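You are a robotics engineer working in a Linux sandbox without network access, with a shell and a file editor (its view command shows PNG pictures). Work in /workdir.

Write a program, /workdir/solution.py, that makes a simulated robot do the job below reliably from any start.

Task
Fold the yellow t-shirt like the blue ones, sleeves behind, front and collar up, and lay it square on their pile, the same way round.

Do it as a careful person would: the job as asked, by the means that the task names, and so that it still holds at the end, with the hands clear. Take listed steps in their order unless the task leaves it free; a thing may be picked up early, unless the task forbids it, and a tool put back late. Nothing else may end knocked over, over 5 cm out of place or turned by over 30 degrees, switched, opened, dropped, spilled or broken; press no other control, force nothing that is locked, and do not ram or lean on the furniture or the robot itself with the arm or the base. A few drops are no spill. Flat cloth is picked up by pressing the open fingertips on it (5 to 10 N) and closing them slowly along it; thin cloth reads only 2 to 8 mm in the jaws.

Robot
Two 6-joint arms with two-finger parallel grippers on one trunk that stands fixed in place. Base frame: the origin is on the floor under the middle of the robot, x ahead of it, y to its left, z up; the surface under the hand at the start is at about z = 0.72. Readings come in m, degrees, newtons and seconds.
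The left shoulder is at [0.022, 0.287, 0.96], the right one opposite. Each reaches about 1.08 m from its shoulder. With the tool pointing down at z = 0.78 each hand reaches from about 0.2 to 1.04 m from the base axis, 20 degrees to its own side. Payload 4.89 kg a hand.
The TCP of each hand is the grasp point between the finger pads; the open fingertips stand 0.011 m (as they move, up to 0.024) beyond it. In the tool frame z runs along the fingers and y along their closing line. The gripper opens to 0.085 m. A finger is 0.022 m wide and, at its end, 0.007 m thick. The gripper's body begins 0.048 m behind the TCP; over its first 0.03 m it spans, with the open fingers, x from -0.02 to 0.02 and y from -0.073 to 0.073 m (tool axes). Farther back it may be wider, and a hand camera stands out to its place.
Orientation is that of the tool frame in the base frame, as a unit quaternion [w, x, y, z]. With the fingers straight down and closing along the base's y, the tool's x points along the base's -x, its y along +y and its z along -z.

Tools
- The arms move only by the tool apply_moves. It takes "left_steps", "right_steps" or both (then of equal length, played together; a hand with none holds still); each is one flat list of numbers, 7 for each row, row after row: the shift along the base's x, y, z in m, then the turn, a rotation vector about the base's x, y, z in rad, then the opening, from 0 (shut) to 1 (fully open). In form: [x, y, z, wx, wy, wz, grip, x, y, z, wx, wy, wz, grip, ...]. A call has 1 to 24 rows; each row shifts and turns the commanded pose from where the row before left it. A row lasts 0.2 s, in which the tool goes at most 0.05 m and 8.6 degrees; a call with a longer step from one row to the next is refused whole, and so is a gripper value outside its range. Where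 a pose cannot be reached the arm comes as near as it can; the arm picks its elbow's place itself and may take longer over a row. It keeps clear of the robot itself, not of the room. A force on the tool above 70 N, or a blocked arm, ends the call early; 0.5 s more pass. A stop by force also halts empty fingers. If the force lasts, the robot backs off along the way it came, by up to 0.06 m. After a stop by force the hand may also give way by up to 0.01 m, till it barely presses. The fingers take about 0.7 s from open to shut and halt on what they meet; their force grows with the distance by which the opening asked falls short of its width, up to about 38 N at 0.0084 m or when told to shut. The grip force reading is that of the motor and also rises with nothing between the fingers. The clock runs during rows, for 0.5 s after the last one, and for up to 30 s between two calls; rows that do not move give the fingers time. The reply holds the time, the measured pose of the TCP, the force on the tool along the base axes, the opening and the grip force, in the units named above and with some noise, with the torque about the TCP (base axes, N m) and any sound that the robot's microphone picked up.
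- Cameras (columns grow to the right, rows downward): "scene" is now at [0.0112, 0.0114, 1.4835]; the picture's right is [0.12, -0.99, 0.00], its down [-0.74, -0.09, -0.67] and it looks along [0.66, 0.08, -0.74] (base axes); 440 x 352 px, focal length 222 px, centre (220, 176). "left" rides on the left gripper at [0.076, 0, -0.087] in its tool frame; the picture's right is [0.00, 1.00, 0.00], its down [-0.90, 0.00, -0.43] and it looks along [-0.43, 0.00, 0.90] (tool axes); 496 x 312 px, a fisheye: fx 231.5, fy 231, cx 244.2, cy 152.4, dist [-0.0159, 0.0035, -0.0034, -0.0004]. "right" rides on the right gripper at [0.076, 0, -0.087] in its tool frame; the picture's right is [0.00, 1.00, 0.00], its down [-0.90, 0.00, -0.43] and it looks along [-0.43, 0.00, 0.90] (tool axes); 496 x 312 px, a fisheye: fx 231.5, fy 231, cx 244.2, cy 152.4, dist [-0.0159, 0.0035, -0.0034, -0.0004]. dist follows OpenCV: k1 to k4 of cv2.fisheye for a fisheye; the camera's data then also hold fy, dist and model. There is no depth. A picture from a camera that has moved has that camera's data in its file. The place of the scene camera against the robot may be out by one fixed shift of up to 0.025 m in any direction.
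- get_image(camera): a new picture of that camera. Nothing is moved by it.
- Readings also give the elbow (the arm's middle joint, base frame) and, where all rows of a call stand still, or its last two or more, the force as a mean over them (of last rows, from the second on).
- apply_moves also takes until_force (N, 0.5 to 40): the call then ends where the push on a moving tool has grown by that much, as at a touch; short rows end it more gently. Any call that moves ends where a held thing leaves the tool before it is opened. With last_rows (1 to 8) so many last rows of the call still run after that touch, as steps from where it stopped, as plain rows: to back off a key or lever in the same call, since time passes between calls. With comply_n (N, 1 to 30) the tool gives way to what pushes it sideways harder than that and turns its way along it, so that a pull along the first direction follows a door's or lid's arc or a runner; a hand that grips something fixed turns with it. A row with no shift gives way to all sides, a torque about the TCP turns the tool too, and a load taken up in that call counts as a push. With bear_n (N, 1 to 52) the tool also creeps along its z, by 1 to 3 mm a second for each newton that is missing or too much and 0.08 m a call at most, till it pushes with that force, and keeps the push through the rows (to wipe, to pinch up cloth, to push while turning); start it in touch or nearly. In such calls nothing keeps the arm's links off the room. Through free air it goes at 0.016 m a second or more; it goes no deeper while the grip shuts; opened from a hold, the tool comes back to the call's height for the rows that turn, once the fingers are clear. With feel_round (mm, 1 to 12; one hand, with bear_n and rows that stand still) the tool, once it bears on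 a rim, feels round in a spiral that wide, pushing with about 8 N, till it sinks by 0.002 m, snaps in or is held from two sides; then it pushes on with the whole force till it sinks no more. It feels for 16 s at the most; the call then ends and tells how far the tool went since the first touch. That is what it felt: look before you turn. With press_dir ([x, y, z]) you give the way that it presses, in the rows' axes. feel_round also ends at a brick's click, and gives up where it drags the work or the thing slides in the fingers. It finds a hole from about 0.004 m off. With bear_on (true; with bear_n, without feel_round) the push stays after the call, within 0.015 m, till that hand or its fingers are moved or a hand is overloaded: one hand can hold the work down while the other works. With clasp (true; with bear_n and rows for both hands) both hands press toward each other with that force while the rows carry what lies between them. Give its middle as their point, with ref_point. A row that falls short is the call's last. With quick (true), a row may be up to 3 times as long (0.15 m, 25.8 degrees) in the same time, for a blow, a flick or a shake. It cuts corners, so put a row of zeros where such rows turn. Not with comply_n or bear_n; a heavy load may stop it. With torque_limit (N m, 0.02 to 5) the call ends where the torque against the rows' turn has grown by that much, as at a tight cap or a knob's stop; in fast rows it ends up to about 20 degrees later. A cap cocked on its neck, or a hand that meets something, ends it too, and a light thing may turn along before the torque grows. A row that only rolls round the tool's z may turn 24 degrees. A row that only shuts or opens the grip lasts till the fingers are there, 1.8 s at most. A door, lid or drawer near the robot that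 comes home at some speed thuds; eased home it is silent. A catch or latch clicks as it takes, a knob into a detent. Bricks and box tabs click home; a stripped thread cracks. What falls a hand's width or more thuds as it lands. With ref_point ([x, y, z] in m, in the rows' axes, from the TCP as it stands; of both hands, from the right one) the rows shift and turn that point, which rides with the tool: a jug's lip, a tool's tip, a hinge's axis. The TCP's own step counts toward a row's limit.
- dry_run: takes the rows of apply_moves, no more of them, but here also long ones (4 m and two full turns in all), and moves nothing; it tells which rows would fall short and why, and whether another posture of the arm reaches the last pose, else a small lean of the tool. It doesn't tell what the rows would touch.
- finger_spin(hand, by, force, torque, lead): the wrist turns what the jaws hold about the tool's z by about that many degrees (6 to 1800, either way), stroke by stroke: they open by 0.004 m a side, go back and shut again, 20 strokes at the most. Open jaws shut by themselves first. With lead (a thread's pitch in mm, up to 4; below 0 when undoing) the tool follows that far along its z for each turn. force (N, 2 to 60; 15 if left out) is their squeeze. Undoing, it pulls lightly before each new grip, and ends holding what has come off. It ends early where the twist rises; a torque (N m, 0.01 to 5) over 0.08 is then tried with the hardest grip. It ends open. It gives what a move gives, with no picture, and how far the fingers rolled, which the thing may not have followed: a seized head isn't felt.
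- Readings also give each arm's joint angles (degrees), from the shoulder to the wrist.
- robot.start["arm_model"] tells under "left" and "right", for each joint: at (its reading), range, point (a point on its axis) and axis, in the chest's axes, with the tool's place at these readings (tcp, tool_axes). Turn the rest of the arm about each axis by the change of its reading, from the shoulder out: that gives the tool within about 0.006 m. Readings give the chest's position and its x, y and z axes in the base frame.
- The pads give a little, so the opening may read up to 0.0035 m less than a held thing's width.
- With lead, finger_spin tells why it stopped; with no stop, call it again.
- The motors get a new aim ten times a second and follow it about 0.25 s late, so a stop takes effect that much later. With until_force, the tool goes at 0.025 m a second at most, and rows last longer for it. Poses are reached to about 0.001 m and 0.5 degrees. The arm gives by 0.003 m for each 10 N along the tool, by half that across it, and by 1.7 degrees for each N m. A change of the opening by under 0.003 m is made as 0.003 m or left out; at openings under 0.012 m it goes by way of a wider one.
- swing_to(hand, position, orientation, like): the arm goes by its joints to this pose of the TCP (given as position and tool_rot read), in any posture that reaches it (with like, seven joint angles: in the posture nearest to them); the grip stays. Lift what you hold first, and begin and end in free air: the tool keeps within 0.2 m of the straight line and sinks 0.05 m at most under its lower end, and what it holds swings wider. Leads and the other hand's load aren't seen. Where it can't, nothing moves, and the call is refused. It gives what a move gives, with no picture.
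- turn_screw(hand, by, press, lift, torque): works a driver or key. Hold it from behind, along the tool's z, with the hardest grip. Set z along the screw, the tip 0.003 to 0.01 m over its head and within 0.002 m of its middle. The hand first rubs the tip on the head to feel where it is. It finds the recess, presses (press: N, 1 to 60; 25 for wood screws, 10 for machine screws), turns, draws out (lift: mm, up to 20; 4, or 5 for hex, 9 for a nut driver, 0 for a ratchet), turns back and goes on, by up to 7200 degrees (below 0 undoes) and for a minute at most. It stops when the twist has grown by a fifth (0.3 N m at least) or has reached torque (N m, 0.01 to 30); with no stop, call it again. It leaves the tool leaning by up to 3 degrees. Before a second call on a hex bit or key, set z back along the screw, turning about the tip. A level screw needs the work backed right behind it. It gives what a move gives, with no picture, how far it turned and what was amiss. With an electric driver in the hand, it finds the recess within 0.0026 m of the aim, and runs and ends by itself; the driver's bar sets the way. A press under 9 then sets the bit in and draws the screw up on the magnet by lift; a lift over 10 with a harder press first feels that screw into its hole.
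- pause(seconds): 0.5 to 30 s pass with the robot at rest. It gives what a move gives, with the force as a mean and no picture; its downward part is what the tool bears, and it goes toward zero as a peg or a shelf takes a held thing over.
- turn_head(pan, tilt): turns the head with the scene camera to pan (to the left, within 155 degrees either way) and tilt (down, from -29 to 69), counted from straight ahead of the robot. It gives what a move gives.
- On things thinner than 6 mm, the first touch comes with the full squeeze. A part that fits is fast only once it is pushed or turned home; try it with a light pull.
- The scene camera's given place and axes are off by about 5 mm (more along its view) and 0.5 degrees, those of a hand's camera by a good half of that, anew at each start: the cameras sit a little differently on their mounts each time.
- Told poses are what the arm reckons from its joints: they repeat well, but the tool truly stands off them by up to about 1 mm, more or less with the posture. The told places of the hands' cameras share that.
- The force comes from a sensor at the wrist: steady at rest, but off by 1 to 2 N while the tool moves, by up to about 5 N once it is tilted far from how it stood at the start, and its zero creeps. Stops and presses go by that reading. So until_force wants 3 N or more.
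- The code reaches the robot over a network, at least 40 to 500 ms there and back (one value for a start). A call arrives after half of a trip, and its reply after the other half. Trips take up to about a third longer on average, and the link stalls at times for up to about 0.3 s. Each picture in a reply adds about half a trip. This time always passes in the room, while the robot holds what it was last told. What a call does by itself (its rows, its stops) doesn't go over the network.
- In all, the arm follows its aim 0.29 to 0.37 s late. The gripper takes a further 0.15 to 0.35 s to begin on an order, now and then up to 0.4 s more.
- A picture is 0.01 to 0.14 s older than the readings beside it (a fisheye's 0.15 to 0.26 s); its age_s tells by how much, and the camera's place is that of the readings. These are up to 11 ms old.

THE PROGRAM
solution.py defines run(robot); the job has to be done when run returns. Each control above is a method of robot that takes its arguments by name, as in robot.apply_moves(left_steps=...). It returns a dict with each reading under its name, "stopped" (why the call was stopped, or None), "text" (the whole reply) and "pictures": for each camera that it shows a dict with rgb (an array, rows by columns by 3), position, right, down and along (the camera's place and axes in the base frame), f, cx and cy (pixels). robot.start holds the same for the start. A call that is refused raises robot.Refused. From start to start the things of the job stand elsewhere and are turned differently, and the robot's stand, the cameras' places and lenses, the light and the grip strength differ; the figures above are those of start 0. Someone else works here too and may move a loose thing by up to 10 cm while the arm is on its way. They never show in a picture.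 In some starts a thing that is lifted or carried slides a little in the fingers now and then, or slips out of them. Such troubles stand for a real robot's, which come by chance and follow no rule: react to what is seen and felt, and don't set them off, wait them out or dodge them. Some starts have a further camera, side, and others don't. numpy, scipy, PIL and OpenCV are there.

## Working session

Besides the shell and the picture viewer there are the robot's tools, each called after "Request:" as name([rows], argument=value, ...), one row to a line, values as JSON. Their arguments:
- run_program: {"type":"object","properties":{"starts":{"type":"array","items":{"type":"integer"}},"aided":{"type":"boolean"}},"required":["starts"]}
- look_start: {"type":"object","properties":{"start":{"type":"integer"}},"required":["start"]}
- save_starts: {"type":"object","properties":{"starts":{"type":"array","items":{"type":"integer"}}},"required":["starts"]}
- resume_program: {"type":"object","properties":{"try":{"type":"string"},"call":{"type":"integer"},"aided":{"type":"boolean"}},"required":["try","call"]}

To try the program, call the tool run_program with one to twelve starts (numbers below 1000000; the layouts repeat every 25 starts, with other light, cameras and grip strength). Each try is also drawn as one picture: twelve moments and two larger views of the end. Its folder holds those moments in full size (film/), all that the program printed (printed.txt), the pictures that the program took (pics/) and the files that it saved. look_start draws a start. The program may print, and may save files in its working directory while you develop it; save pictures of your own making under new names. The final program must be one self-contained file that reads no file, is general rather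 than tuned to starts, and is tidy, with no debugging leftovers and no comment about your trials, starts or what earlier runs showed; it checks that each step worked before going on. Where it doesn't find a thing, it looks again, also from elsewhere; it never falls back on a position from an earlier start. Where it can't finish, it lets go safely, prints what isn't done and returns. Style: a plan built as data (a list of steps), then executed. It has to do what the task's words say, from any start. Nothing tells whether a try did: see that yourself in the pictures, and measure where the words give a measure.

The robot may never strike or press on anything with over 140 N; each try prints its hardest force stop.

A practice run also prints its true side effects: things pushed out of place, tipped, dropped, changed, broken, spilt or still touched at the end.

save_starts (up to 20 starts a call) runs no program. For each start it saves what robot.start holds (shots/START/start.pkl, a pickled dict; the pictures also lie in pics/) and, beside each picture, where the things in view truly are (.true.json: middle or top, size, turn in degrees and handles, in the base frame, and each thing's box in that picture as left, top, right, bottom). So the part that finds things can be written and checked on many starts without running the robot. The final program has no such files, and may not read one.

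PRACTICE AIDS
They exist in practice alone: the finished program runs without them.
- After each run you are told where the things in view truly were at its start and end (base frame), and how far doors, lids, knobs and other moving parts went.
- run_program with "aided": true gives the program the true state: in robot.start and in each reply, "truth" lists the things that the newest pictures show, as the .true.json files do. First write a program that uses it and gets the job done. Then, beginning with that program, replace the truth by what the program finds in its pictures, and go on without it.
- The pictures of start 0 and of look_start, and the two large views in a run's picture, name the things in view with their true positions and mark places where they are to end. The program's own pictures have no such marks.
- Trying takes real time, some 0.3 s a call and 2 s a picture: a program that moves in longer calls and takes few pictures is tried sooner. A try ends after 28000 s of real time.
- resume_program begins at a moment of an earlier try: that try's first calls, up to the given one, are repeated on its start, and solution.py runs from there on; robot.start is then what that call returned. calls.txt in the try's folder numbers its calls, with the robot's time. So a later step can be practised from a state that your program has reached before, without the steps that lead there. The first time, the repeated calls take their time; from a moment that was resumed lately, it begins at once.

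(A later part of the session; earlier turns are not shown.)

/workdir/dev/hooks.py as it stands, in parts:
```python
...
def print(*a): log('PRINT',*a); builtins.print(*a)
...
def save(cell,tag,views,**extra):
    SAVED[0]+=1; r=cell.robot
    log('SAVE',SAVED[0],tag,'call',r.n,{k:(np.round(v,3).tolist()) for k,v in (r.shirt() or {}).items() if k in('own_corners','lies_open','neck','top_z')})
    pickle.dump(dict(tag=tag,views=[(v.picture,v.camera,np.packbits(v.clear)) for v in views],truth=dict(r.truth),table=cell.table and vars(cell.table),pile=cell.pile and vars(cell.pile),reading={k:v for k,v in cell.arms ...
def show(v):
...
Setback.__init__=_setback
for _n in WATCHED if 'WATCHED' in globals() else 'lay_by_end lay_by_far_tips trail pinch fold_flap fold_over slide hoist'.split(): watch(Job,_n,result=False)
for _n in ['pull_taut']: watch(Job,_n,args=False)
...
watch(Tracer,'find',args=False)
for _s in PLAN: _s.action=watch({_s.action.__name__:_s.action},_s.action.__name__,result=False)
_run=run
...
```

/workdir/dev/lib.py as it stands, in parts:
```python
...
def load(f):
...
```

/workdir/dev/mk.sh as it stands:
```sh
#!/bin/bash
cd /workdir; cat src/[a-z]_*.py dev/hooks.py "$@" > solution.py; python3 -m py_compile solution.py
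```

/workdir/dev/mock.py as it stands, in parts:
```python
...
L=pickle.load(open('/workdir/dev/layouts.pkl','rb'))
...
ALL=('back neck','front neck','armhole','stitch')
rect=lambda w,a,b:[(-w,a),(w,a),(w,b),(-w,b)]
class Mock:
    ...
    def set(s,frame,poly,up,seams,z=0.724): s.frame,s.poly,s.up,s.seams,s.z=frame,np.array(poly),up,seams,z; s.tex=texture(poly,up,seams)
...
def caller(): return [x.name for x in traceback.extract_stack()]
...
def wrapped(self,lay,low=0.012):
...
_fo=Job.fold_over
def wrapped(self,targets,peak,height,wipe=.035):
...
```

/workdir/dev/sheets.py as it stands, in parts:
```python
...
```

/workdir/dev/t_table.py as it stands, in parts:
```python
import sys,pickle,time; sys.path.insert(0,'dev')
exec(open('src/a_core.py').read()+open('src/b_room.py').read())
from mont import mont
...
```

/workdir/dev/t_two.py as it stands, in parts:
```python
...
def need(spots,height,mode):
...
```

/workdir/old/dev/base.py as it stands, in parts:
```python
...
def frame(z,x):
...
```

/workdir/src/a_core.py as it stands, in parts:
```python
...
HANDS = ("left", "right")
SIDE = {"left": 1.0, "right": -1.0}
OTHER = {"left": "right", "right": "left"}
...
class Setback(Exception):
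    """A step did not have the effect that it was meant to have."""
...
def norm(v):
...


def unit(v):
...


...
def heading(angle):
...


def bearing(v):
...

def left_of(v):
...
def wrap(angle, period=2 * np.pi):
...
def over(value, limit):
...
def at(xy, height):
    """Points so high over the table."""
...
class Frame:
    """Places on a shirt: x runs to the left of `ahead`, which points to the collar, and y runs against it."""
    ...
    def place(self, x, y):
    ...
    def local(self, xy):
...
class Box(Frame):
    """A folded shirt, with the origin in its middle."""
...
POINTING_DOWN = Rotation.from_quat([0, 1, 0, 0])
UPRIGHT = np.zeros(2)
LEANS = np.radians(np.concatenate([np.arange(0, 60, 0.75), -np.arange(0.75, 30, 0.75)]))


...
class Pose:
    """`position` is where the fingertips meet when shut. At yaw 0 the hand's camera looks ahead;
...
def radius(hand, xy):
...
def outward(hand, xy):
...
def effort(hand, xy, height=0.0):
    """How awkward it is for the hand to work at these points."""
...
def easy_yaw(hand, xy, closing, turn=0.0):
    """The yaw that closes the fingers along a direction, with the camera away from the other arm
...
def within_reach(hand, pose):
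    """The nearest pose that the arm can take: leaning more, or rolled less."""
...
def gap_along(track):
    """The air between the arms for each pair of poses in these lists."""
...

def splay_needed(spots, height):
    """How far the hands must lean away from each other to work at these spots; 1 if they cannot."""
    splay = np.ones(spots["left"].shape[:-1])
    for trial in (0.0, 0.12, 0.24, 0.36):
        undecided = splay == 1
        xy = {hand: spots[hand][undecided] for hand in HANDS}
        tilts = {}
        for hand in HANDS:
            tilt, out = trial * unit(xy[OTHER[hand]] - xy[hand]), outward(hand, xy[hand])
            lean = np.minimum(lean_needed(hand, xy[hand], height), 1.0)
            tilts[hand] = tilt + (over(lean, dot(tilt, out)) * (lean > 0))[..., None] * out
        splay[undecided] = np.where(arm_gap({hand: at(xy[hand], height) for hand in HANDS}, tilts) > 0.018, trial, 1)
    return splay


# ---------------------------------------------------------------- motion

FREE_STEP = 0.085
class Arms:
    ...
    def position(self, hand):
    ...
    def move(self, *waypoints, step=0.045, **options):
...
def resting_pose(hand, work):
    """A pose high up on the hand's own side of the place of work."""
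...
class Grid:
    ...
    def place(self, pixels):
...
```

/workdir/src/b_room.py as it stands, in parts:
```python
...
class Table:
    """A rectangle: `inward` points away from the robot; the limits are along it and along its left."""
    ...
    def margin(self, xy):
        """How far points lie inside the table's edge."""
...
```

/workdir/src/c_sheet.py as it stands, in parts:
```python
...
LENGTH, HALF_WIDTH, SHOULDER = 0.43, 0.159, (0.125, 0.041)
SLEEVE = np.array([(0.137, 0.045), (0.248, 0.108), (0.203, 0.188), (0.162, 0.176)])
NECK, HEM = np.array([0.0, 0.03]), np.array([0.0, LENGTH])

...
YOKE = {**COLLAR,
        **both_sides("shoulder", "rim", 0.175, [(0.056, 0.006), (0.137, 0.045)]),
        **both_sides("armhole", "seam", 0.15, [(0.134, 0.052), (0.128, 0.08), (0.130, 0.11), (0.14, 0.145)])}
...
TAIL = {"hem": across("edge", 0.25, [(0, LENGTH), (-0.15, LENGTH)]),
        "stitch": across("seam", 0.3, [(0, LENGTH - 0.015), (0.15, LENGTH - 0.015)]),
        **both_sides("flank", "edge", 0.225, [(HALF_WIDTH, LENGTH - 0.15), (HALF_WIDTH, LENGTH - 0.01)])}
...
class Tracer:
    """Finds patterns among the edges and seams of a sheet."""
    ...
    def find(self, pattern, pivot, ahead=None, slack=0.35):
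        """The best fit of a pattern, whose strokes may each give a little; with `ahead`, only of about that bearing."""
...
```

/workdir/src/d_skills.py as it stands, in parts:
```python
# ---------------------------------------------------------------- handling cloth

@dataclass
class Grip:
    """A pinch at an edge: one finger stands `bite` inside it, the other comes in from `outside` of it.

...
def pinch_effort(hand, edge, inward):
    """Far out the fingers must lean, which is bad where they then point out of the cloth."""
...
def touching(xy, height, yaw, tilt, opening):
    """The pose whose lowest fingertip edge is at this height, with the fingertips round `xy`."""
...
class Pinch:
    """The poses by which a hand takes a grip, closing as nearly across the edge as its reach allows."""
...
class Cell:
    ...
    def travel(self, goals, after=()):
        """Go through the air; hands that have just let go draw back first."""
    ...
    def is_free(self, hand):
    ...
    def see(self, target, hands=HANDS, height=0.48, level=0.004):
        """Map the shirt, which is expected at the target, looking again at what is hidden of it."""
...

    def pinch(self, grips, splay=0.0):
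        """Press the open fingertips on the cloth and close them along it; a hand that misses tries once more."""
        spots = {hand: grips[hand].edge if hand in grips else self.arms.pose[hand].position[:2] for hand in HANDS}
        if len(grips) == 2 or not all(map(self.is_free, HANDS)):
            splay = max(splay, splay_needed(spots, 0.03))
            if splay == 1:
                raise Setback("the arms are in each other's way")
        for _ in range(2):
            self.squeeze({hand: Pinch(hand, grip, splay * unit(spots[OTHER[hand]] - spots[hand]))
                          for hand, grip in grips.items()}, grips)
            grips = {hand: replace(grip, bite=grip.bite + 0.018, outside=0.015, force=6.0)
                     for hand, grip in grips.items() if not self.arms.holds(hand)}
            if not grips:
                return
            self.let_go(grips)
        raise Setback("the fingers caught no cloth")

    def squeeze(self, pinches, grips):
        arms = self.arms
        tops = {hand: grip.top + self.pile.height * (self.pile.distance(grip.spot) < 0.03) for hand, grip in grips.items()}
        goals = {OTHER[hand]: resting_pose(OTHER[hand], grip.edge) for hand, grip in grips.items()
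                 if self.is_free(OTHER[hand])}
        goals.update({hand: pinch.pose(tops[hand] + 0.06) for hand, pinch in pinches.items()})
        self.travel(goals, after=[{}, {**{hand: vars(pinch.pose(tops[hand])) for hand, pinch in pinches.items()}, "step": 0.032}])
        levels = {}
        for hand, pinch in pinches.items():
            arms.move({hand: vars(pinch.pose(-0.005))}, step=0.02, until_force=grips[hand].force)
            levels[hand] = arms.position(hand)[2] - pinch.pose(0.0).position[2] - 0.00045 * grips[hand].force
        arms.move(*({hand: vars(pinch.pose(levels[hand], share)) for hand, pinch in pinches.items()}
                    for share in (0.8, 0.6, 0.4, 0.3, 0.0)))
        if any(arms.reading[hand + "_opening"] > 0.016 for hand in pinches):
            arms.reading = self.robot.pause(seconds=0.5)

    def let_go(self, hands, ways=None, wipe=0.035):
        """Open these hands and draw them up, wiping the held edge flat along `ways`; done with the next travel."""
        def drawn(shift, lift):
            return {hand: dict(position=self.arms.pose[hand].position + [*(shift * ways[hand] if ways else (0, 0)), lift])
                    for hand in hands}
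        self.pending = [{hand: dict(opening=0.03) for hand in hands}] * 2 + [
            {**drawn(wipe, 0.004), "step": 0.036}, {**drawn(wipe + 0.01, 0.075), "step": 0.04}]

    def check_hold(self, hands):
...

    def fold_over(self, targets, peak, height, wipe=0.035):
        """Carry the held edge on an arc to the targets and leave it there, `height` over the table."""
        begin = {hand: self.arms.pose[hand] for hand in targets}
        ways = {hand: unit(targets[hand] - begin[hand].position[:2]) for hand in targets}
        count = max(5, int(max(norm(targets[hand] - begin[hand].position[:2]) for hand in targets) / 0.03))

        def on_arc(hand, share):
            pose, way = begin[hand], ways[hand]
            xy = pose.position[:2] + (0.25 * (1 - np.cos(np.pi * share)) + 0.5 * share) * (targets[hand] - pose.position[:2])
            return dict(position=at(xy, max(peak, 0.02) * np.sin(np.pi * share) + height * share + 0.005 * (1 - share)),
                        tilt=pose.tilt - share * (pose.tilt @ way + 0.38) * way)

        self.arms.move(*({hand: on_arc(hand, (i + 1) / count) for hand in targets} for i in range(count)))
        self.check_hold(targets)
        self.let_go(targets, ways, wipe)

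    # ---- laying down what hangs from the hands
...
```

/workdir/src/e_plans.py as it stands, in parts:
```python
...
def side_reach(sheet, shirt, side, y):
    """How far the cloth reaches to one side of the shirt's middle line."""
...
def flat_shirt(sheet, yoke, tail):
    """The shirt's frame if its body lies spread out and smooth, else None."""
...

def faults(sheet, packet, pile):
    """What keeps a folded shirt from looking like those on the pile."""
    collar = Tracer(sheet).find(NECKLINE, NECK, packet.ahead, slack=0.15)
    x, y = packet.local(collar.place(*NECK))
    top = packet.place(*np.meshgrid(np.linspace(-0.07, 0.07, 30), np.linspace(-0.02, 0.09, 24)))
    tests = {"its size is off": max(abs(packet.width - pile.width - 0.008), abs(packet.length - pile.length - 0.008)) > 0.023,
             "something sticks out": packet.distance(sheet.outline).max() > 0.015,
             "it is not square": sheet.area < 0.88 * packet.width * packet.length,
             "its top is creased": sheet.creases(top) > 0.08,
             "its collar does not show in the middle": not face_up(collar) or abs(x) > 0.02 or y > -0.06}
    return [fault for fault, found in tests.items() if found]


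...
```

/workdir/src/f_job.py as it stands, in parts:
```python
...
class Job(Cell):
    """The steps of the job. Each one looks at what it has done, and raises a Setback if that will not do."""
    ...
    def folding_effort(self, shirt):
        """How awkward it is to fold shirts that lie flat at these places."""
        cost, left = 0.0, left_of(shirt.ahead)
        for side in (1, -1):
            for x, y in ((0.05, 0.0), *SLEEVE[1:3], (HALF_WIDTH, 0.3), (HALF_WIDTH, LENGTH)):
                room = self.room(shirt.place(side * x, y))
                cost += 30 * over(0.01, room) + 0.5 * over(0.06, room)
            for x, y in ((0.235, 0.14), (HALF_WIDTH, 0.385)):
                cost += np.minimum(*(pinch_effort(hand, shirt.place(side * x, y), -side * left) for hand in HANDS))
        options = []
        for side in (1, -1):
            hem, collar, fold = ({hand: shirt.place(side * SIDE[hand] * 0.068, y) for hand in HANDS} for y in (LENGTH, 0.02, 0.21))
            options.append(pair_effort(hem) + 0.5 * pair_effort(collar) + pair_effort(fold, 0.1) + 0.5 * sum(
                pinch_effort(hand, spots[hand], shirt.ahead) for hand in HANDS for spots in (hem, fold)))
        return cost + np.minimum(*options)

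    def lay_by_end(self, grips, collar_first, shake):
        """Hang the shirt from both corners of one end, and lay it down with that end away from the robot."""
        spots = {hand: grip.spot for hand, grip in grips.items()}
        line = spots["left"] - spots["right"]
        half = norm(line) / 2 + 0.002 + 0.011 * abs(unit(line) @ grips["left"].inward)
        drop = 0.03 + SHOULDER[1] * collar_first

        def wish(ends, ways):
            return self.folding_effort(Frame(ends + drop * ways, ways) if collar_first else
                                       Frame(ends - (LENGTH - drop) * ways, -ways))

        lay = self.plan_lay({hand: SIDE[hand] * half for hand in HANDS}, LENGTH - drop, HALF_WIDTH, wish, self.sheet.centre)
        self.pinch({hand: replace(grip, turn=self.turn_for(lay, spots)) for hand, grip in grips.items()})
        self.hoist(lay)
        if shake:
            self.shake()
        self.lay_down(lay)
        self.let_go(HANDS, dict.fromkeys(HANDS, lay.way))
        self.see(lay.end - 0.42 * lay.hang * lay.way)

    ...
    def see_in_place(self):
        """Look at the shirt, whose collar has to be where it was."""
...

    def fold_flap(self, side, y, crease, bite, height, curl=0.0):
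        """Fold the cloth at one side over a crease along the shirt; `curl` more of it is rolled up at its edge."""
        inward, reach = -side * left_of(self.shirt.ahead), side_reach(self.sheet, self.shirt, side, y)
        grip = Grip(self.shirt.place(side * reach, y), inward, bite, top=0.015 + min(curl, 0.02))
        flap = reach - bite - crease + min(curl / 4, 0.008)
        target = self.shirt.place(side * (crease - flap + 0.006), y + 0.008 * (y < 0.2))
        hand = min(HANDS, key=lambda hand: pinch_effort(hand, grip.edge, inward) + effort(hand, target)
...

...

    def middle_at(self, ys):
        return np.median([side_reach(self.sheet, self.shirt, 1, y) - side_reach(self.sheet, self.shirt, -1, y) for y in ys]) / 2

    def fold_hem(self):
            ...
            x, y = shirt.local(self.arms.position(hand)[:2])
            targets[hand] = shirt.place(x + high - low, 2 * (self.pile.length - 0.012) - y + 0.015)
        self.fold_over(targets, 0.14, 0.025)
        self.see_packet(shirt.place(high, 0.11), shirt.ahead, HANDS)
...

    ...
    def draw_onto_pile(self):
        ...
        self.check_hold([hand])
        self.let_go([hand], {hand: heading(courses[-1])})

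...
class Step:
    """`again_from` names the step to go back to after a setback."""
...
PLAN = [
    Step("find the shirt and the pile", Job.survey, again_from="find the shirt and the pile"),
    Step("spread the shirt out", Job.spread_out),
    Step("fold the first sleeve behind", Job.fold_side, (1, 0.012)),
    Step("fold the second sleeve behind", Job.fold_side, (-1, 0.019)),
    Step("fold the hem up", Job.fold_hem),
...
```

```bash
cd /workdir && mkdir -p bak && cp -r src bak/src_024 && python3 - <<'EOF'
import re
def sub(f,a,b,n=1):
    s=open(f).read(); assert s.count(a)>=1,(f,a); open(f,'w').write(s.replace(a,b) if n==0 else s.replace(a,b,n))
A,D,E,F='src/a_core.py','src/d_skills.py','src/e_plans.py','src/f_job.py'
sub(A,'''def splay_needed(spots, height):
    """How far the hands must lean away from each other to work at these spots; 1 if they cannot."""
    splay = np.ones(spots["left"].shape[:-1])
    for trial in (0.0, 0.12, 0.24, 0.36):
        undecided = splay == 1
        xy = {hand: spots[hand][undecided] for hand in HANDS}
        tilts = {}
        for hand in HANDS:
            tilt, out = trial * unit(xy[OTHER[hand]] - xy[hand]), outward(hand, xy[hand])
''','''def splay_way(hand, spots):
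    """The way to lean the fingers that takes the wrist away from the other arm."""
    across = left_of(unit(sum(outward(either, spots[hand] + (spots[OTHER[hand]] - spots[hand]) / 2) for either in HANDS)))
    return unit(unit(spots[OTHER[hand]] - spots[hand]) - SIDE[hand] * across)


def splay_needed(spots, height):
    """How far the hands must lean away from each other to work at these spots; 1 if they cannot."""
    splay = np.ones(spots["left"].shape[:-1])
    for trial in SPLAYS:
        undecided = splay == 1
        xy = {hand: spots[hand][undecided] for hand in HANDS}
        tilts = {}
        for hand in HANDS:
            tilt, out = trial * splay_way(hand, xy), outward(hand, xy[hand])
''')
sub(A,'''UPRIGHT = np.zeros(2)
''','''UPRIGHT = np.zeros(2)
SPLAYS, ARM_GAP = (0.0, 0.12, 0.24, 0.36), 0.018
''')
sub(A,'tilts) > 0.018, trial, 1)','tilts) > ARM_GAP, trial, 1)')
sub(A,'''# ---------------------------------------------------------------- motion
''','''def kept_apart(poses):
    """These poses of both hands, leaning away from each other as much as the arms need."""
    spots = {hand: pose.position[:2] for hand, pose in poses.items()}
    trials = {hand: [within_reach(hand, replace(pose, tilt=pose.tilt + splay * splay_way(hand, spots)))
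                     for splay in np.arange(0, 0.5, 0.05)] for hand, pose in poses.items()}
    best = np.minimum(gap_along(trials), ARM_GAP).argmax()
    return {hand: trials[hand][best] for hand in HANDS}


# ---------------------------------------------------------------- motion
''')
sub(D,'''    def pinch(self, grips, splay=0.0):
        """Press the open fingertips on the cloth and close them along it; a hand that misses tries once more."""
        spots = {hand: grips[hand].edge if hand in grips else self.arms.pose[hand].position[:2] for hand in HANDS}
        if len(grips) == 2 or not all(map(self.is_free, HANDS)):
            splay = max(splay, splay_needed(spots, 0.03))
            if splay == 1:
                raise Setback("the arms are in each other's way")
        for _ in range(2):
            self.squeeze({hand: Pinch(hand, grip, splay * unit(spots[OTHER[hand]] - spots[hand]))
                          for hand, grip in grips.items()}, grips)
            grips = {hand: replace(grip, bite=grip.bite + 0.018, outside=0.015, force=6.0)
                     for hand, grip in grips.items() if not self.arms.holds(hand)}
            if not grips:
                return
            self.let_go(grips)
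        raise Setback("the fingers caught no cloth")
''','''    def on_table(self, grip):
        """The grip, moved inward till its outer finger stands on the table and cannot catch on the edge."""
        shifts = np.arange(0, 0.08, 0.002)
        margins = self.table.margin(grip.edge + (shifts[:, None] - grip.outside) * grip.inward)
        return replace(grip, edge=grip.edge + shifts[np.minimum(margins, 0.006).argmax()] * grip.inward)

    def plan_pinches(self, grips, least_splay):
        """The pinches for these grips, and the poses of a hand that is holding on, with the arms clear of each other."""
        holding = {hand: self.arms.pose[hand] for hand in HANDS if hand not in grips and not self.is_free(hand)}
        spots = {hand: grips[hand].edge if hand in grips else self.arms.pose[hand].position[:2] for hand in HANDS}
        for splay in (splay for splay in SPLAYS if splay >= least_splay):
            pinches = {hand: Pinch(hand, grip, splay * splay_way(hand, spots)) for hand, grip in grips.items()}
            others = {hand: within_reach(hand, replace(pose, tilt=pose.tilt + splay * splay_way(hand, spots)))
                      for hand, pose in holding.items()}
            track = {**{hand: [pose] * 2 for hand, pose in others.items()},
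                     **{hand: [pinch.pose(0.03), pinch.pose(0.0, 0.0)] for hand, pinch in pinches.items()}}
            if len(track) == 1 or gap_along(track).min() > ARM_GAP - 0.004:
                return pinches, others
        raise Setback("the arms are in each other's way")

    def pinch(self, grips, least_splay=0.0):
        """Press the open fingertips on the cloth and close them along it; a hand that misses tries once more."""
        for _ in range(2):
            grips = {hand: self.on_table(grip) for hand, grip in grips.items()}
            self.squeeze(grips, *self.plan_pinches(grips, least_splay))
            grips = {hand: replace(grip, bite=grip.bite + 0.018, outside=0.015, force=6.0)
                     for hand, grip in grips.items() if not self.arms.holds(hand)}
            if not grips:
                return
            self.let_go(grips)
        raise Setback("the fingers caught no cloth")
''')
sub(D,'''    def squeeze(self, pinches, grips):
        arms = self.arms
''','''    def squeeze(self, grips, pinches, others):
        arms = self.arms
        if any(norm(pose.tilt - arms.pose[hand].tilt) > 0.05 for hand, pose in others.items()):
            arms.move({hand: vars(pose) for hand, pose in others.items()})
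''')
sub(D,'''    def fold_over(self, targets, peak, height, wipe=0.035):
        """Carry the held edge on an arc to the targets and leave it there, `height` over the table."""
        begin = {hand: self.arms.pose[hand] for hand in targets}
        ways = {hand: unit(targets[hand] - begin[hand].position[:2]) for hand in targets}
        count = max(5, int(max(norm(targets[hand] - begin[hand].position[:2]) for hand in targets) / 0.03))

        def on_arc(hand, share):
            pose, way = begin[hand], ways[hand]
            xy = pose.position[:2] + (0.25 * (1 - np.cos(np.pi * share)) + 0.5 * share) * (targets[hand] - pose.position[:2])
            return dict(position=at(xy, max(peak, 0.02) * np.sin(np.pi * share) + height * share + 0.005 * (1 - share)),
                        tilt=pose.tilt - share * (pose.tilt @ way + 0.38) * way)

        self.arms.move(*({hand: on_arc(hand, (i + 1) / count) for hand in targets} for i in range(count)))
        self.check_hold(targets)
        self.let_go(targets, ways, wipe)
''','''    def fold_over(self, targets, heights, arch, wipes):
        """Carry the edge that both hands hold on arcs to the targets, and leave it there at these heights."""
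        begin = dict(self.arms.pose)
        runs = {hand: targets[hand] - begin[hand].position[:2] for hand in HANDS}

        def on_arc(hand, share):
            pose, way = begin[hand], unit(runs[hand])
            xy = pose.position[:2] + (0.25 * (1 - np.cos(np.pi * share)) + 0.5 * share) * runs[hand]
            height = arch * norm(runs[hand]) * np.sin(np.pi * share) + heights[hand] * share + 0.005 * (1 - share)
            return replace(pose, position=at(xy, height), tilt=pose.tilt - share * (pose.tilt @ way + 0.38) * way)

        count = int(max(map(norm, runs.values())) / 0.03)
        arcs = [kept_apart({hand: on_arc(hand, (i + 1) / count) for hand in HANDS}) for i in range(count)]
        self.arms.move(*({hand: vars(pose) for hand, pose in poses.items()} for poses in arcs))
        self.check_hold(HANDS)
        self.let_go(HANDS, {hand: wipes[hand] * unit(runs[hand]) for hand in HANDS})

    def brush(self, strokes):
        """Sweep the open fingertips along strokes, each a (from, to), just clear of cloth that lies flat."""
        def sweeping(hand, xy, height):
            way = unit(strokes[hand][1] - strokes[hand][0])
            pose = Pose(at(xy, height), easy_yaw(hand, xy, left_of(way)), UPRIGHT, 0.04)
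            return touching(xy, height, pose.yaw, within_reach(hand, pose).tilt, pose.opening)

        goals = {hand: resting_pose(hand, next(iter(strokes.values()))[0]) for hand in HANDS}
        goals.update({hand: sweeping(hand, start, 0.06) for hand, (start, _) in strokes.items()})
        self.travel(goals, after=[{}, *({**{hand: vars(sweeping(hand, ends[end], BRUSH_HEIGHT)) for hand, ends in strokes.items()},
                                         "step": 0.025} for end in (0, 0, 1))])
        self.pending = [{hand: dict(position=self.arms.pose[hand].position + [0, 0, 0.07]) for hand in strokes}]
''')
sub(D,'''    def let_go(self, hands, ways=None, wipe=0.035):
        """Open these hands and draw them up, wiping the held edge flat along `ways`; done with the next travel."""
        def drawn(shift, lift):
            return {hand: dict(position=self.arms.pose[hand].position + [*(shift * ways[hand] if ways else (0, 0)), lift])
                    for hand in hands}
        self.pending = [{hand: dict(opening=0.03) for hand in hands}] * 2 + [
            {**drawn(wipe, 0.004), "step": 0.036}, {**drawn(wipe + 0.01, 0.075), "step": 0.04}]
''','''    def let_go(self, hands, wipes=None):
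        """Open these hands and draw them up, first wiping the held edge flat by `wipes`; done with the next travel."""
        def drawn(share, lift):
            return {hand: dict(position=self.arms.pose[hand].position + [*(share * wipes[hand] if wipes else (0, 0)), lift])
                    for hand in hands}
        self.pending = [{hand: dict(opening=0.03) for hand in hands}] * 2 + [
            {**drawn(1.0, 0.004), "step": 0.036}, {**drawn(1.3, 0.075), "step": 0.04}]
''')
sub(D,'''# ---------------------------------------------------------------- handling cloth
''','''# ---------------------------------------------------------------- handling cloth

WIPE, BRUSH_HEIGHT = 0.035, 0.006

''')
sub(F,'dict.fromkeys(HANDS, lay.way)','dict.fromkeys(HANDS, WIPE * lay.way)',0)
sub(F,'{hand: heading(courses[-1])}','{hand: WIPE * heading(courses[-1])}')
sub(F,'''            for x, y in ((0.235, 0.14), (HALF_WIDTH, 0.385)):
                cost += np.minimum(*(pinch_effort(hand, shirt.place(side * x, y), -side * left) for hand in HANDS))
''','''            cost += np.minimum(*(side_effort(shirt, side, hand) for hand in HANDS))
''')
sub(F,'cost, left = 0.0, left_of(shirt.ahead)','cost = 0.0')
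s=open(F).read(); a=s.index('    def fold_flap('); b=s.index('    def middle_at(')
s=s[:a]+'''    def brush_sleeves(self):
        """Sweep out sleeves that lie turned back on themselves."""
        strokes = [(self.shirt.place(side * 0.105, 0.105), self.shirt.place(side * 0.265, 0.15)) for side in (1, -1)
                   if side_reach(self.sheet, self.shirt, side, CUFF[1]) < CUFF[0] - 0.02]
        options = [dict(zip(order, strokes)) for order in (HANDS, HANDS[::-1])]
        if strokes:
            self.brush(min(options, key=lambda option: sum(radius(hand, end) for hand, (_, end) in option.items())))
            self.see_in_place()

    def fold_side(self, side, height):
        """Fold a sleeve and its side of the body onto the back, by the cuff and the corner of the hem."""
        shirt, crease = self.shirt, self.pile.width / 2 - 0.004
        sleeve_hand = min(HANDS, key=lambda hand: side_effort(shirt, side, hand))
        hem_hand = OTHER[sleeve_hand]
        self.pinch({hand: Grip(shirt.place(side * side_reach(self.sheet, shirt, side, y), y), -side * left_of(shirt.ahead), bite)
                    for hand, y, bite in ((sleeve_hand, CUFF[1], 0.026), (hem_hand, SIDE_END[1], 0.02))})
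        held = {hand: shirt.local(self.arms.position(hand)[:2]) for hand in HANDS}
        self.fold_over({hand: shirt.place(side * (2 * crease + 0.006) - x, y) for hand, (x, y) in held.items()},
                       {sleeve_hand: height, hem_hand: 0.011}, 0.28, {sleeve_hand: WIPE, hem_hand: 0.025})
        self.see_in_place()
        edge = np.array([side_reach(self.sheet, shirt, side, y) for y in np.arange(0.06, 0.41, 0.02)])
        if np.abs(edge - crease).max() > 0.035:
            raise Setback("the side did not fold straight")

'''+s[b:]
open(F,'w').write(s)
sub(F,'2 * (self.pile.length - 0.012) - y + 0.015)','2 * self.pile.length - y + 0.025)')
sub(F,'self.fold_over(targets, 0.14, 0.025)','self.fold_over(targets, dict.fromkeys(HANDS, 0.025), 0.38, dict.fromkeys(HANDS, WIPE))')
sub(F,'''    Step("fold the first sleeve''','''    Step("brush the sleeves out", Job.brush_sleeves),
    Step("fold the first sleeve''')
sub(E,'''def faults(''','''def side_effort(shirt, side, hand):
    """How awkward it is to fold a side with its cuff in this hand and its hem in the other."""
    holds = {hand: CUFF, OTHER[hand]: SIDE_END}
    edges, ends = ({hand: shirt.place(side * (x + share * (0.2 - 2 * x)), y) for hand, (x, y) in holds.items()} for share in (0, 1))
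    return sum(pinch_effort(hand, edges[hand], -side * left_of(shirt.ahead)) + effort(hand, ends[hand]) for hand in HANDS) + sum(
        5 * over(np.abs(wrap(bearing(spots["left"] - spots["right"]) - np.pi / 2)), 1.92) for spots in (edges, ends))


def faults(''')
sub('src/c_sheet.py','''NECK, HEM =''','''CUFF, SIDE_END = (0.236, 0.13), (HALF_WIDTH, 0.395)
NECK, HEM =''')
sub('dev/hooks.py','pinch fold_flap fold_over','pinch brush fold_over')
EOF
python3 dev/t_plan.py; cat dev/mock.py | head -60
```

```text
[(0.85, 0), (0.88, 0), (0.9, 0), (0.93, 6), (0.96, 13), (1.0, 23), (1.03, 33), (1.06, 49), (1.09, 115)]
0 0.48 [0.86 0.04]    0 r0.40 c0.2 f0.1 room 0.021 | [0.89 0.01]    0 r0.45 c1.3 f1.0 room 0.007 t0.6
1 0.43 [0.84 0.01]    0 r0.40 c0.0 f0.0 room 0.047 | [0.86 0.01]   -5 r0.45 c0.4 f0.4 room 0.029 t0.7
2 0.39 [ 0.84 -0.01]    0 r0.40 c0.0 f0.0 room 0.088 | [0.84 0.01]    0 r0.45 c0.0 f0.0 room 0.050 t0.7
3 0.58 [0.94 0.06]    0 r0.40 c2.3 f1.5 room -0.005 | [0.96 0.01]    0 r0.45 c7.1 f5.9 room -0.019 t0.4
4 0.48 [0.86 0.01]    0 r0.40 c0.2 f0.1 room 0.025 | [0.89 0.01]    0 r0.45 c1.0 f0.8 room 0.010 t0.5
5 0.48 [0.86 0.01]    0 r0.40 c0.2 f0.1 room 0.020 | [0.89 0.01]    0 r0.45 c1.4 f1.1 room 0.005 t0.4
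6 0.53 [ 0.91 -0.01]    0 r0.40 c0.5 f0.4 room 0.024 | [ 0.94 -0.01]    0 r0.45 c3.1 f2.7 room 0.010 t0.3
7 0.43 [0.79 0.31]    0 r0.40 c6.2 f4.3 room -0.022 | [0.74 0.36]   12 r0.45 c10.8 f7.6 room -0.022 t0.4
8 0.53 [0.91 0.11]    0 r0.40 c0.9 f0.7 room 0.023 | [0.94 0.04]    0 r0.45 c3.7 f3.2 room 0.008 t0.4
9 0.48 [ 0.86 -0.24]    6 r0.40 c6.4 f4.7 room -0.052 | [ 0.76 -0.09]   66 r0.40 c16.0 f13.2 room -0.038 t0.3
10 0.48 [0.79 0.31]   -5 r0.40 c8.4 f6.0 room -0.052 | [0.71 0.16]  -59 r0.35 c19.6 f16.7 room -0.023 t0.6
11 0.58 [0.94 0.11]   -5 r0.40 c4.9 f3.7 room -0.020 | [0.96 0.06]    0 r0.45 c8.6 f7.0 room -0.021 t0.3
12 0.48 [0.64 0.49]    6 r0.36 c25.8 f21.6 room -0.064 | [0.71 0.16]  -59 r0.35 c23.6 f18.7 room -0.025 t0.4
13 0.43 [ 0.84 -0.01]    0 r0.40 c0.1 f0.0 room 0.043 | [ 0.86 -0.01]    0 r0.45 c0.2 f0.1 room 0.029 t0.6
14 0.48 [0.86 0.01]    0 r0.40 c0.2 f0.1 room 0.024 | [0.89 0.01]    0 r0.45 c1.1 f0.8 room 0.009 t0.5
15 0.48 [0.86 0.01]    0 r0.40 c0.2 f0.1 room 0.022 | [0.89 0.01]    0 r0.45 c1.2 f0.9 room 0.008 t0.5
17 0.53 [0.91 0.01]    0 r0.40 c0.5 f0.4 room 0.025 | [0.94 0.01]    0 r0.45 c3.1 f2.7 room 0.010 t0.4
18 0.48 [0.86 0.01]    0 r0.40 c0.2 f0.1 room 0.025 | [0.89 0.01]    0 r0.45 c1.0 f0.8 room 0.010 t0.5
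19 0.48 [0.86 0.01]    0 r0.40 c0.2 f0.1 room 0.022 | [0.89 0.01]    0 r0.45 c1.2 f0.9 room 0.008 t0.5
20 0.53 [ 0.91 -0.01]    0 r0.40 c0.5 f0.4 room 0.018 | [ 0.94 -0.01]    0 r0.45 c3.6 f3.1 room 0.004 t0.4
21 0.58 [0.96 0.01]    0 r0.40 c1.4 f1.0 room 0.022 | [0.96 0.01]    0 r0.45 c7.0 f5.9 room -0.018 t0.4
22 0.53 [0.91 0.01]    0 r0.40 c0.5 f0.4 room 0.018 | [0.94 0.01]    0 r0.45 c3.6 f3.1 room 0.003 t0.4
23 0.53 [0.91 0.01]    0 r0.40 c0.5 f0.4 room 0.020 | [0.94 0.01]    0 r0.45 c3.4 f2.9 room 0.006 t0.4
24 0.53 [ 0.91 -0.01]    0 r0.40 c0.5 f0.4 room 0.026 | [ 0.94 -0.01]    0 r0.45 c3.1 f2.7 room 0.012 t0.4
import sys,pickle,time,os,json
exec(open('/workdir/solution.py').read())
L=pickle.load(open('/workdir/dev/layouts.pkl','rb'))
L[9]=dict(table=vars(Table(heading(np.radians(-45)),.48,1.225,-.8,.6)),pile=np.array([.148,-.877]),ahead=heading(np.radians(-59)))
L[7]=dict(table=vars(Table(heading(np.radians(45)),.433,1.18,-.84,.557)),pile=np.array([.9,.14]),ahead=heading(np.radians(25)))
L[10]=dict(table=vars(Table(heading(np.radians(45)),.48,1.23,-.65,.75)),pile=np.array([.88,.11]),ahead=heading(np.radians(65)))
L[12]['table'].update(right=-.65,left=.75)
HALF=np.array([(0,.012),(.025,.009),(.046,0),(.137,.045),(.248,.108),(.203,.188),(.162,.176),(.159,.43),(0,.43)])
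TEE=np.vstack([HALF,(HALF*[-1,1])[::-1]])
def texture(poly,up,seams,col=(215,185,50)):
    px=lambda p:np.round((np.asarray(p)+[.4,.1])*1000).astype(np.int32)
    m=np.zeros((800,800),'u1'); cv2.fillPoly(m,[px(poly)],1); t=np.zeros((800,800,3),'u1'); t[:]=col
    for k,s in {**YOKE,**TAIL}.items():
        n=k if isinstance(k,str) else k[0]
        if s.kind=='seam' and n in seams and (up or n!='front neck'): cv2.polylines(t,[px(s.points)],False,tuple(int(c*.7) for c in col),3)
    return t,m
ALL=('back neck','front neck','armhole','stitch')
rect=lambda w,a,b:[(-w,a),(w,a),(w,b),(-w,b)]
class Mock:
    class Refused(Exception): pass
    def __init__(s,n):
        s.start=pickle.load(open(f'/workdir/shots/{n}/start.pkl','rb')); d=L[n]
        s.table=Table(**d['table']); s.pile=Frame(d['pile']+.11*d['ahead'],d['ahead']); s.ptex=texture(rect(.09,0,.215),1,ALL[:2],(120,160,200))
        s.r={k:v for k,v in s.start.items() if k!='pictures'}; s.r['text']=''
        c=np.array(json.load(open(f'/workdir/shots/{n}/pics/000_scene.true.json'))['things'][0]['centre'][:2])
        s.set(Frame(c,heading(1.)),rect(.08,-.09,.1),0,()); s.held={h:False for h in HANDS}
    def set(s,frame,poly,up,seams,z=0.724): s.frame,s.poly,s.up,s.seams,s.z=frame,np.array(poly),up,seams,z; s.tex=texture(poly,up,seams)
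    def R(s,h): w,x,y,z=s.r[h+'_tool_rot']; return Rotation.from_quat([x,y,z,w])
    def rep(s): return dict(s.r)
    def apply_moves(s,left_steps=None,right_steps=None,quick=False,until_force=None,bear_n=None,**kw):
        s.r['stopped']=None; steps={h:np.array(v).reshape(-1,7) for h,v in (('left',left_steps),('right',right_steps)) if v}
        assert len({len(v) for v in steps.values()})==1 and len(next(iter(steps.values())))<=24
        for i in range(len(next(iter(steps.values())))):
            for h,rows in steps.items():
                r=rows[i]; assert norm(r[:3])<=(.15 if quick else .05) and np.degrees(norm(r[3:6]))<=(25.8 if quick else 8.6) and 0<=r[6]<=1
                p=np.array(s.r[h+'_position'])+r[:3]; R=Rotation.from_rotvec(r[3:6])*s.R(h); x,y,z,w=R.as_quat(); ax=R.apply([0,0,1]); tip=p+SHUT_TIPS*ax
                st=strain(h,tip,unit(ax[:2])*np.arccos(min(1,-ax[2])))
                if st>0.02: builtins.print('  REACH',s.r['t'],h,p,st)
                if tip[2]<0.705: builtins.print('  LOW',s.r['t'],h,tip)
                if radius(h,p)<0.33: builtins.print('  NEAR',s.r['t'],h,tip)
                rel=wrap(bearing(-R.apply([1,0,0])[:2])-bearing(outward(h,p))-SIDE[h]*0.2)
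                if abs(rel)>2.9: builtins.print('  J6',s.r['t'],h,rel)
                s.r[h+'_position']=list(p); s.r[h+'_tool_rot']=[w,x,y,z]; s.r[h+'_opening']=max(r[6]*.085,.003)
                if until_force and r[2]<-.003 and tip[2]<0.724: s.r['stopped']='touch'
            ax={h:s.R(h).apply([0,0,1]) for h in HANDS}
            g=arm_gap({h:s.r[h+'_position']+SHUT_TIPS*ax[h] for h in HANDS},{h:unit(ax[h][:2])*np.arccos(min(1,-ax[h][2])) for h in HANDS})
            if g<0.003: builtins.print('  GAP',round(s.r['t'],1),round(float(g),3),[x.name for x in traceback.extract_stack()[-8:-4]])
            s.r['t']+=0.2*(4 if until_force else 1)
        s.r['t']+=0.7; return s.rep()
    def turn_head(s,**kw): return s.rep()
    def pause(s,seconds): return s.rep()
    def get_image(s,camera):
        p=dict(s.start['pictures'][camera]); s.r['t']+=.3
        if camera in HANDS:
            R=s.R(camera); p.update(position=np.array(s.r[camera+'_position'])+R.apply([.076,0,-.087]),right=R.apply([0,1,0]),down=R.apply([-.9036,0,-.4283]),along=R.apply([-.4283,0,.9036]))
        H,W=p['rgb'].shape[:2]; d=rays(p,*np.meshgrid(np.arange(W)*1.,np.arange(H)*1.))
        on=lambda z:np.asarray(p['position'])[:2]+d[...,:2]*((z-p['position'][2])/np.minimum(d[...,2],-1e-3))[...,None]
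        rgb=np.where((s.table.margin(on(.72))>0)[...,None],(150,150,152),(110,100,85)).astype('u1')
        for fr,(t,m),z in ((s.pile,s.ptex,.762),(s.frame,s.tex,s.z)):
            x,y=fr.local(on(z)); u,v=((x+.4)*1000).astype('f4'),((y+.1)*1000).astype('f4')
```

```bash
cd /workdir && cat > dev/res.py <<'EOF'
# usage: res.py FIRST_STEP LAST_STEP pkl...  -> dev/exp.py (resume harness)
import sys,pickle,numpy as np
first,last=sys.argv[1:3]; D={}
for f in sys.argv[3:]:
    d=pickle.load(open(f,'rb')); L=lambda v:{k:np.asarray(x).tolist() for k,x in v.items()}
    D[round(d['reading']['t'],2)]=(L(d['table']),L(d['pile']),np.asarray(d['centre']).tolist(),d.get('state'))
    import re; n=d['n']; off=d.get('offset',0); print(f.split('/')[1],'call',n+off,'t',d['reading']['t'])
open('/workdir/dev/exp.py','w').write(f'''
RES={D!r}
def experiment(robot):
    t,p,c,state=RES[min(RES,key=lambda k:abs(k-robot.start['t']))]; A=lambda v:{{k:np.array(x) if isinstance(x,list) else x for k,x in v.items()}}
    job=Job(robot); job.table=Table(**A(t)); job.pile=Box(**A(p)); names=[s.action_name for s in PLAN]
    job.see(np.array(c))
    if {first!r} in ('brush_sleeves','fold_side'):
        tr=Tracer(job.sheet); y=tr.find(YOKE,NECK); job.shirt=flat_shirt(job.sheet,y,tr.find(TAIL,HEM,y.ahead))
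    elif state:
        job.shirt=state['shirt'] and Frame(**A(state['shirt'])); job.packet=state['packet'] and Box(**A(state['packet'])); job.hand=state['hand']; job.lead_side=state['lead_side']
    i,j=names.index({first!r}),len(names)-names[::-1].index({last!r})
    try:
        for s in PLAN[i:j]: s.action(job,*s.arguments)
    except Setback as e: print('setback',e)
''')
EOF
python3 - <<'EOF'
f='/workdir/dev/hooks.py'; s=open(f).read()
s=s.replace("for _s in PLAN: _s.action=watch","for _s in PLAN: _s.action_name=_s.action.__name__; _s.action=watch")
s=s.replace(",n=r.n,**extra)",",n=r.n,state=dict(shirt=cell.shirt and {k:np.asarray(x).tolist() for k,x in vars(cell.shirt).items()},packet=cell.packet and {k:np.asarray(x).tolist() for k,x in vars(cell.packet).items()},hand=cell.hand,lead_side=cell.lead_side and int(cell.lead_side)),**extra)")
open(f,'w').write(s)
EOF
R=runs/024_start; python3 dev/res.py brush_sleeves turn_over ${R}14/v05*.pkl ${R}3/v04*.pkl ${R}0/v04*.pkl ${R}10/v05*.pkl ${R}13/v09*.pkl && dev/mk.sh dev/exp.py; sed -n '47,49p' ${R}14/calls.txt; sed -n '60,91p' dev/mock.py
```

```text
024_start14 call 49 t 112.7
024_start3 call 41 t 96.3
024_start0 call 41 t 88.6
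024_start10 call 50 t 127.6
024_start13 call 83 t 196.3
47 112.7 s apply_moves
48 112.8 s get_image
49 113.0 s get_image
            x,y=fr.local(on(z)); u,v=((x+.4)*1000).astype('f4'),((y+.1)*1000).astype('f4')
            rgb=np.where(cv2.remap(m,u,v,cv2.INTER_NEAREST)[...,None]>0,cv2.remap(cv2.GaussianBlur(t,(0,0),1),u,v,cv2.INTER_LINEAR),rgb)
        p['rgb']=rgb
        return dict(s.rep(),pictures={camera:p})
def caller(): return [x.name for x in traceback.extract_stack()]
_ld=Job.lay_down
def wrapped(self,lay,low=0.012):
    _ld(self,lay,low); c=caller(); m=SPY[0]._r
    if 'trail' in c: m.set(Frame(lay.end,lay.way),rect(.06,-.03,.44),0,())
    elif 'turn_over' in c: m.set(Frame(lay.end-.195*lay.way,-lay.way),rect(.093,0,.228),1,ALL[:2],.73)
    elif 'lay_by_end' in c: m.set(Frame(lay.end+.07*lay.way,lay.way) if lay.hang<.38 else Frame(lay.end-.4*lay.way,-lay.way),np.clip(TEE,[-.2,-1],1),int(not m.up),ALL)
    else:
        a=heading(bearing(lay.way)+RNG.choice([0.5,-.5,2.6,3.7])); m.set(Frame(lay.end-.14*lay.way+.16*a,a),np.clip(TEE,-1,[1,.3]),RNG.integers(2),ALL)
Job.lay_down=wrapped
_fo=Job.fold_over
def wrapped(self,targets,peak,height,wipe=.035):
    m=SPY[0]._r; x=m.frame.local(self.arms.pose[list(targets)[0]].position[:2])[0]; _fo(self,targets,peak,height,wipe)
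    if len(targets)==2: m.set(m.frame,rect(.09,0,.21),0,(),.73)
    else:
        p=m.poly.copy(); sg=np.sign(x); first=(p[:,0]*sg).max()>.2; p[:,0]=sg*np.minimum(p[:,0]*sg,np.where(p[:,1]>.4,.15 if first else .088,.088)); m.set(m.frame,p,0,ALL)
Job.fold_over=wrapped
_sl=Job.slide
def wrapped(self,hand,spot,stops):
    _sl(self,hand,spot,stops); m=SPY[0]._r; x,y=m.frame.local(spot); end,turn=stops[-1]; f=Frame(end,heading(bearing(m.frame.ahead)+turn)); m.frame=Frame(f.place(-x,-y),f.ahead)
Job.slide=wrapped
_dr=PLAN[-2].action
def wrapped(job): _dr(job); m=SPY[0]._r; m.frame=m.pile; m.z=.772
PLAN[-2].action=wrapped
os.makedirs('/tmp/mock',exist_ok=True)
for n in map(int,sys.argv[1:]):
    os.makedirs(f'/tmp/mock/{n}',exist_ok=True); os.chdir(f'/tmp/mock/{n}'); os.system('rm -f *'); SAVED[0]=0; RNG=np.random.default_rng(n)
    m=Mock(n); builtins.print('== start',n); t=time.process_time(); run(m); builtins.print('cpu',round(time.process_time()-t))
```

```bash
cd /workdir && python3 - <<'EOF'
f='dev/mock.py'; s=open(f).read(); a=s.index('def wrapped(self,targets,peak'); b=s.index('Job.fold_over=wrapped')
s=s[:a]+'''def wrapped(self,targets,*a,**k):
    m=SPY[0]._r; x=m.frame.local(self.arms.pose[list(targets)[0]].position[:2])[0]; _fo(self,targets,*a,**k)
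    if 'fold_hem' in caller(): m.set(m.frame,rect(.09,0,.21),0,(),.73)
    else:
        p=m.poly.copy(); sg=np.sign(x); p[:,0]=sg*np.minimum(p[:,0]*sg,.088); m.set(m.frame,p,0,ALL)
'''+s[b:]
open(f,'w').write(s)
EOF
dev/mk.sh && python3 dev/mock.py 0 3 14 2>&1 | cut -c1-200 | tail -30; dev/mk.sh dev/exp.py
```

```text
== start 0
The yellow shirt lies folded on the pile.
t 199 calls 90
cpu 11
== start 3
The yellow shirt lies folded on the pile.
t 212 calls 98
cpu 9
== start 14
The yellow shirt lies folded on the pile.
t 205 calls 91
cpu 10
```

Request:
resume_program(try="024_start14", call=49, aided=true)

```text
start 14: the program ran to its end; ended at 123 s after 7 calls; force stops 0; side effects: none; picture: runs/025_start14/film.png
truly, at the start (base frame, m): yellow t-shirt middle [0.742, -0.153, 0.745], its own corners (two of the hem, then the upper outer ends) [[0.675, -0.146, 0.722], [0.737, -0.178, 0.747], [0.73, -0.071, 0.721], [0.71, -0.227, 0.721]], the middle of its top edge [0.821, -0.091, 0.721], 21% lying open; folded blue t-shirt middle [0.735, -0.449, 0.751], turned -68.0 degrees; folded blue t-shirt middle [0.733, -0.446, 0.73], turned -70.0 degrees
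truly, at the end (base frame, m): yellow t-shirt middle [0.691, 0.001, 0.723], its own corners (two of the hem, then the upper outer ends) [[0.906, 0.169, 0.733], [0.908, -0.134, 0.732], [0.587, -0.25, 0.728], [0.595, 0.235, 0.722]], the middle of its top edge [0.491, -0.005, 0.722], 98% lying open
setback the arms are in each other's way
t 123 calls 7
```

Request:
resume_program(try="024_start3", call=41, aided=true)

```text
start 3: the program ran to its end; ended at 174 s after 35 calls; force stops 0; side effects: none; picture: runs/026_start3/film.png
truly, at the start (base frame, m): yellow t-shirt middle [0.8, -0.09, 0.745], its own corners (two of the hem, then the upper outer ends) [[0.735, -0.106, 0.722], [0.805, -0.114, 0.747], [0.761, -0.016, 0.721], [0.797, -0.17, 0.721]], the middle of its top edge [0.853, -0.003, 0.721], 21% lying open; folded blue t-shirt middle [0.873, -0.352, 0.751], turned -59.0 degrees; folded blue t-shirt middle [0.868, -0.353, 0.73], turned -62.0 degrees
truly, at the end (base frame, m): yellow t-shirt middle [0.673, 0.014, 0.734], its own corners (two of the hem, then the upper outer ends) [[0.784, 0.022, 0.726], [0.757, -0.038, 0.722], [0.695, 0.04, 0.733], [0.711, -0.054, 0.734]], the middle of its top edge [0.782, 0.029, 0.729], 25% lying open
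t 173 calls 35
```

```bash
cd /workdir; ls -lt --time-style=full-iso runs | head -4
```

```text
total 284
drwxr-xr-x 4 agent agent 4096 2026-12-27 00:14:27.904065314 +0000 026_start3
drwxr-xr-x 4 agent agent 4096 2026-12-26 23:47:54.024136893 +0000 025_start14
drwxr-xr-x 4 agent agent 4096 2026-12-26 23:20:43.268210128 +0000 024_start4
```

```bash
cd /workdir && rm -f pics/a.png; BARE=1 H=140 python3 dev/sheets.py 4 420 runs/025_start14/v*.pkl runs/026_start3/v*.pkl; grep -vE "^  [0-9]+ pic|^< find" runs/025_start14/log.txt | cut -c1-330 | tail -9; grep -E "PACKET|faults|SAVE|fold_over|fold_side/pinch/squeeze l" runs/026_start3/log.txt | cut -c1-260
```

```text
  4 119.8 brush_sleeves/brush/travel/travel l[0.618 0.27  0.75 ] F[ 0.8 -0.6  0.2] o40.1 r[ 0.639 -0.261  0.749] F[ 0.3  0.3 -0.6] o40.8 
  5 122.6 see_in_place/see/look/travel/travel l[0.722 0.106 1.109] F[ 0.1 -0.1 -0.4] o85.3 r[ 0.724 -0.092  1.11 ] F[ 0.4  0.2 -0.6] o85.3 
SAVE 2 brush_sleeves call 7 {'top_z': 0.748, 'own_corners': [[0.906, 0.169, 0.733], [0.908, -0.134, 0.732], [0.587, -0.25, 0.728], [0.595, 0.235, 0.722]], 'lies_open': 0.98, 'neck': [0.491, -0.005, 0.722]}
  area 0.143 hidden 0
> [7 123s] fold_side 1 0.012 
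> [7 123s] pinch {left:Grip(edge=[ 0.618 -0.244] inward=[-0.04   0.999] bite=0.026 rake=0.070 top=0.015 outside=0.012 turn=0.000 force=4.500) right:Grip(edge=[ 0.879 -0.144] inward=[-0.04   0.999] bite=0.020 rake=0.070 top=0.015 outside=0.012 turn=0.000 force=4.500)} 
SETBACK ("the arms are in each other's way",) ['wrapped:1737', 'fold_side:1537', 'wrapped:1737', 'pinch:1014', 'plan_pinches:1008']
PRINT setback the arms are in each other's way
END 7 122.6
SAVE 1 experiment call 3 {'top_z': 0.74, 'own_corners': [[1.015, 0.17, 0.739], [1.02, -0.136, 0.738], [0.692, -0.236, 0.727], [0.673, 0.236, 0.726]], 'lies_open': 0.99, 'neck': [0.601, -0.002, 0.722]}
  5 105.5 experiment/fold_side/pinch/squeeze l[ 0.723 -0.222  0.746] F[1.2 0.3 0.6] o37.7 stopped in row 2 (left hand): the force on the tool changed by as much as was asked; the c
  7 109.9 experiment/fold_side/pinch/squeeze l[ 0.722 -0.203  0.748] F[-0.5 -1.   4.2] o4.1 r[ 0.987 -0.135  0.747] F[-1.1 -0.6  4.4] o2.4 
> [7 110s] fold_over {left:[0.724 0.031] right:[ 0.99  -0.035]} {left:0.012 right:0.011} 0.280 {left:0.035 right:0.025} 
  8 112.7 experiment/fold_side/fold_over l[0.716 0.043 0.75 ] F[ 0.7  0.3 -0.7] o3.6 r[ 0.977 -0.032  0.752] F[-0.8 -2.7  3.6] o2.4 
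SAVE 2 fold_side call 11 {'top_z': 0.743, 'own_corners': [[1.011, 0.21, 0.736], [1.017, -0.009, 0.729], [0.698, 0.073, 0.743], [0.67, 0.251, 0.725]], 'lies_open': 0.75, 'neck': [0.607, 0.017, 0.722]}
  14 124.6 experiment/fold_side/pinch/squeeze l[0.982 0.205 0.748] F[-0.2  0.3  0.4] o32.3 stopped in row 2 (left hand): the force on the tool changed by as much as was asked; the c
  15 126.6 experiment/fold_side/pinch/squeeze l[0.982 0.189 0.747] F[0.  2.4 5.2] o2.4 r[0.713 0.218 0.748] F[-0.5  0.4  4.9] o3.6 
> [15 127s] fold_over {left:[0.99  0.017] right:[ 0.725 -0.025]} {right:0.019 left:0.011} 0.280 {right:0.035 left:0.025} 
  16 129.5 experiment/fold_side/fold_over l[0.976 0.015 0.751] F[0.6 2.  2.1] o2.4 r[ 0.716 -0.038  0.756] F[-1.6  1.8  0.4] o3.6 
SAVE 3 fold_side call 19 {'top_z': 0.748, 'own_corners': [[1.021, 0.008, 0.734], [1.018, -0.022, 0.728], [0.696, 0.031, 0.739], [0.682, -0.058, 0.741]], 'lies_open': 0.5, 'neck': [0.608, 0.015, 0.722]}
> [23 143s] fold_over {left:[0.642 0.065] right:[ 0.646 -0.046]} {left:0.025 right:0.025} 0.380 {left:0.035 right:0.035} 
  24 146.4 experiment/fold_hem/fold_over l[0.632 0.077 0.761] F[0.4 0.9 1.4] o6.0 r[ 0.637 -0.058  0.762] F[-0.9  1.1  0.8] o2.8 
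SAVE 4 fold_hem call 27 {'top_z': 0.767, 'own_corners': [[0.597, -0.005, 0.722], [0.606, -0.025, 0.746], [0.695, 0.033, 0.735], [0.678, -0.06, 0.733]], 'lies_open': 0.25, 'neck': [0.608, 0.016, 0.722]}
  PACKET B([0.699 0.012],-179.2,0.175x0.204,h0.000)
SAVE 5 turn_over call 35 {'top_z': 0.757, 'own_corners': [[0.784, 0.022, 0.726], [0.757, -0.038, 0.722], [0.695, 0.04, 0.733], [0.711, -0.054, 0.734]], 'lies_open': 0.25, 'neck': [0.782, 0.029, 0.729]}
  PACKET B([0.683 0.012],3.6,0.179x0.203,h0.000)
< faults []
```

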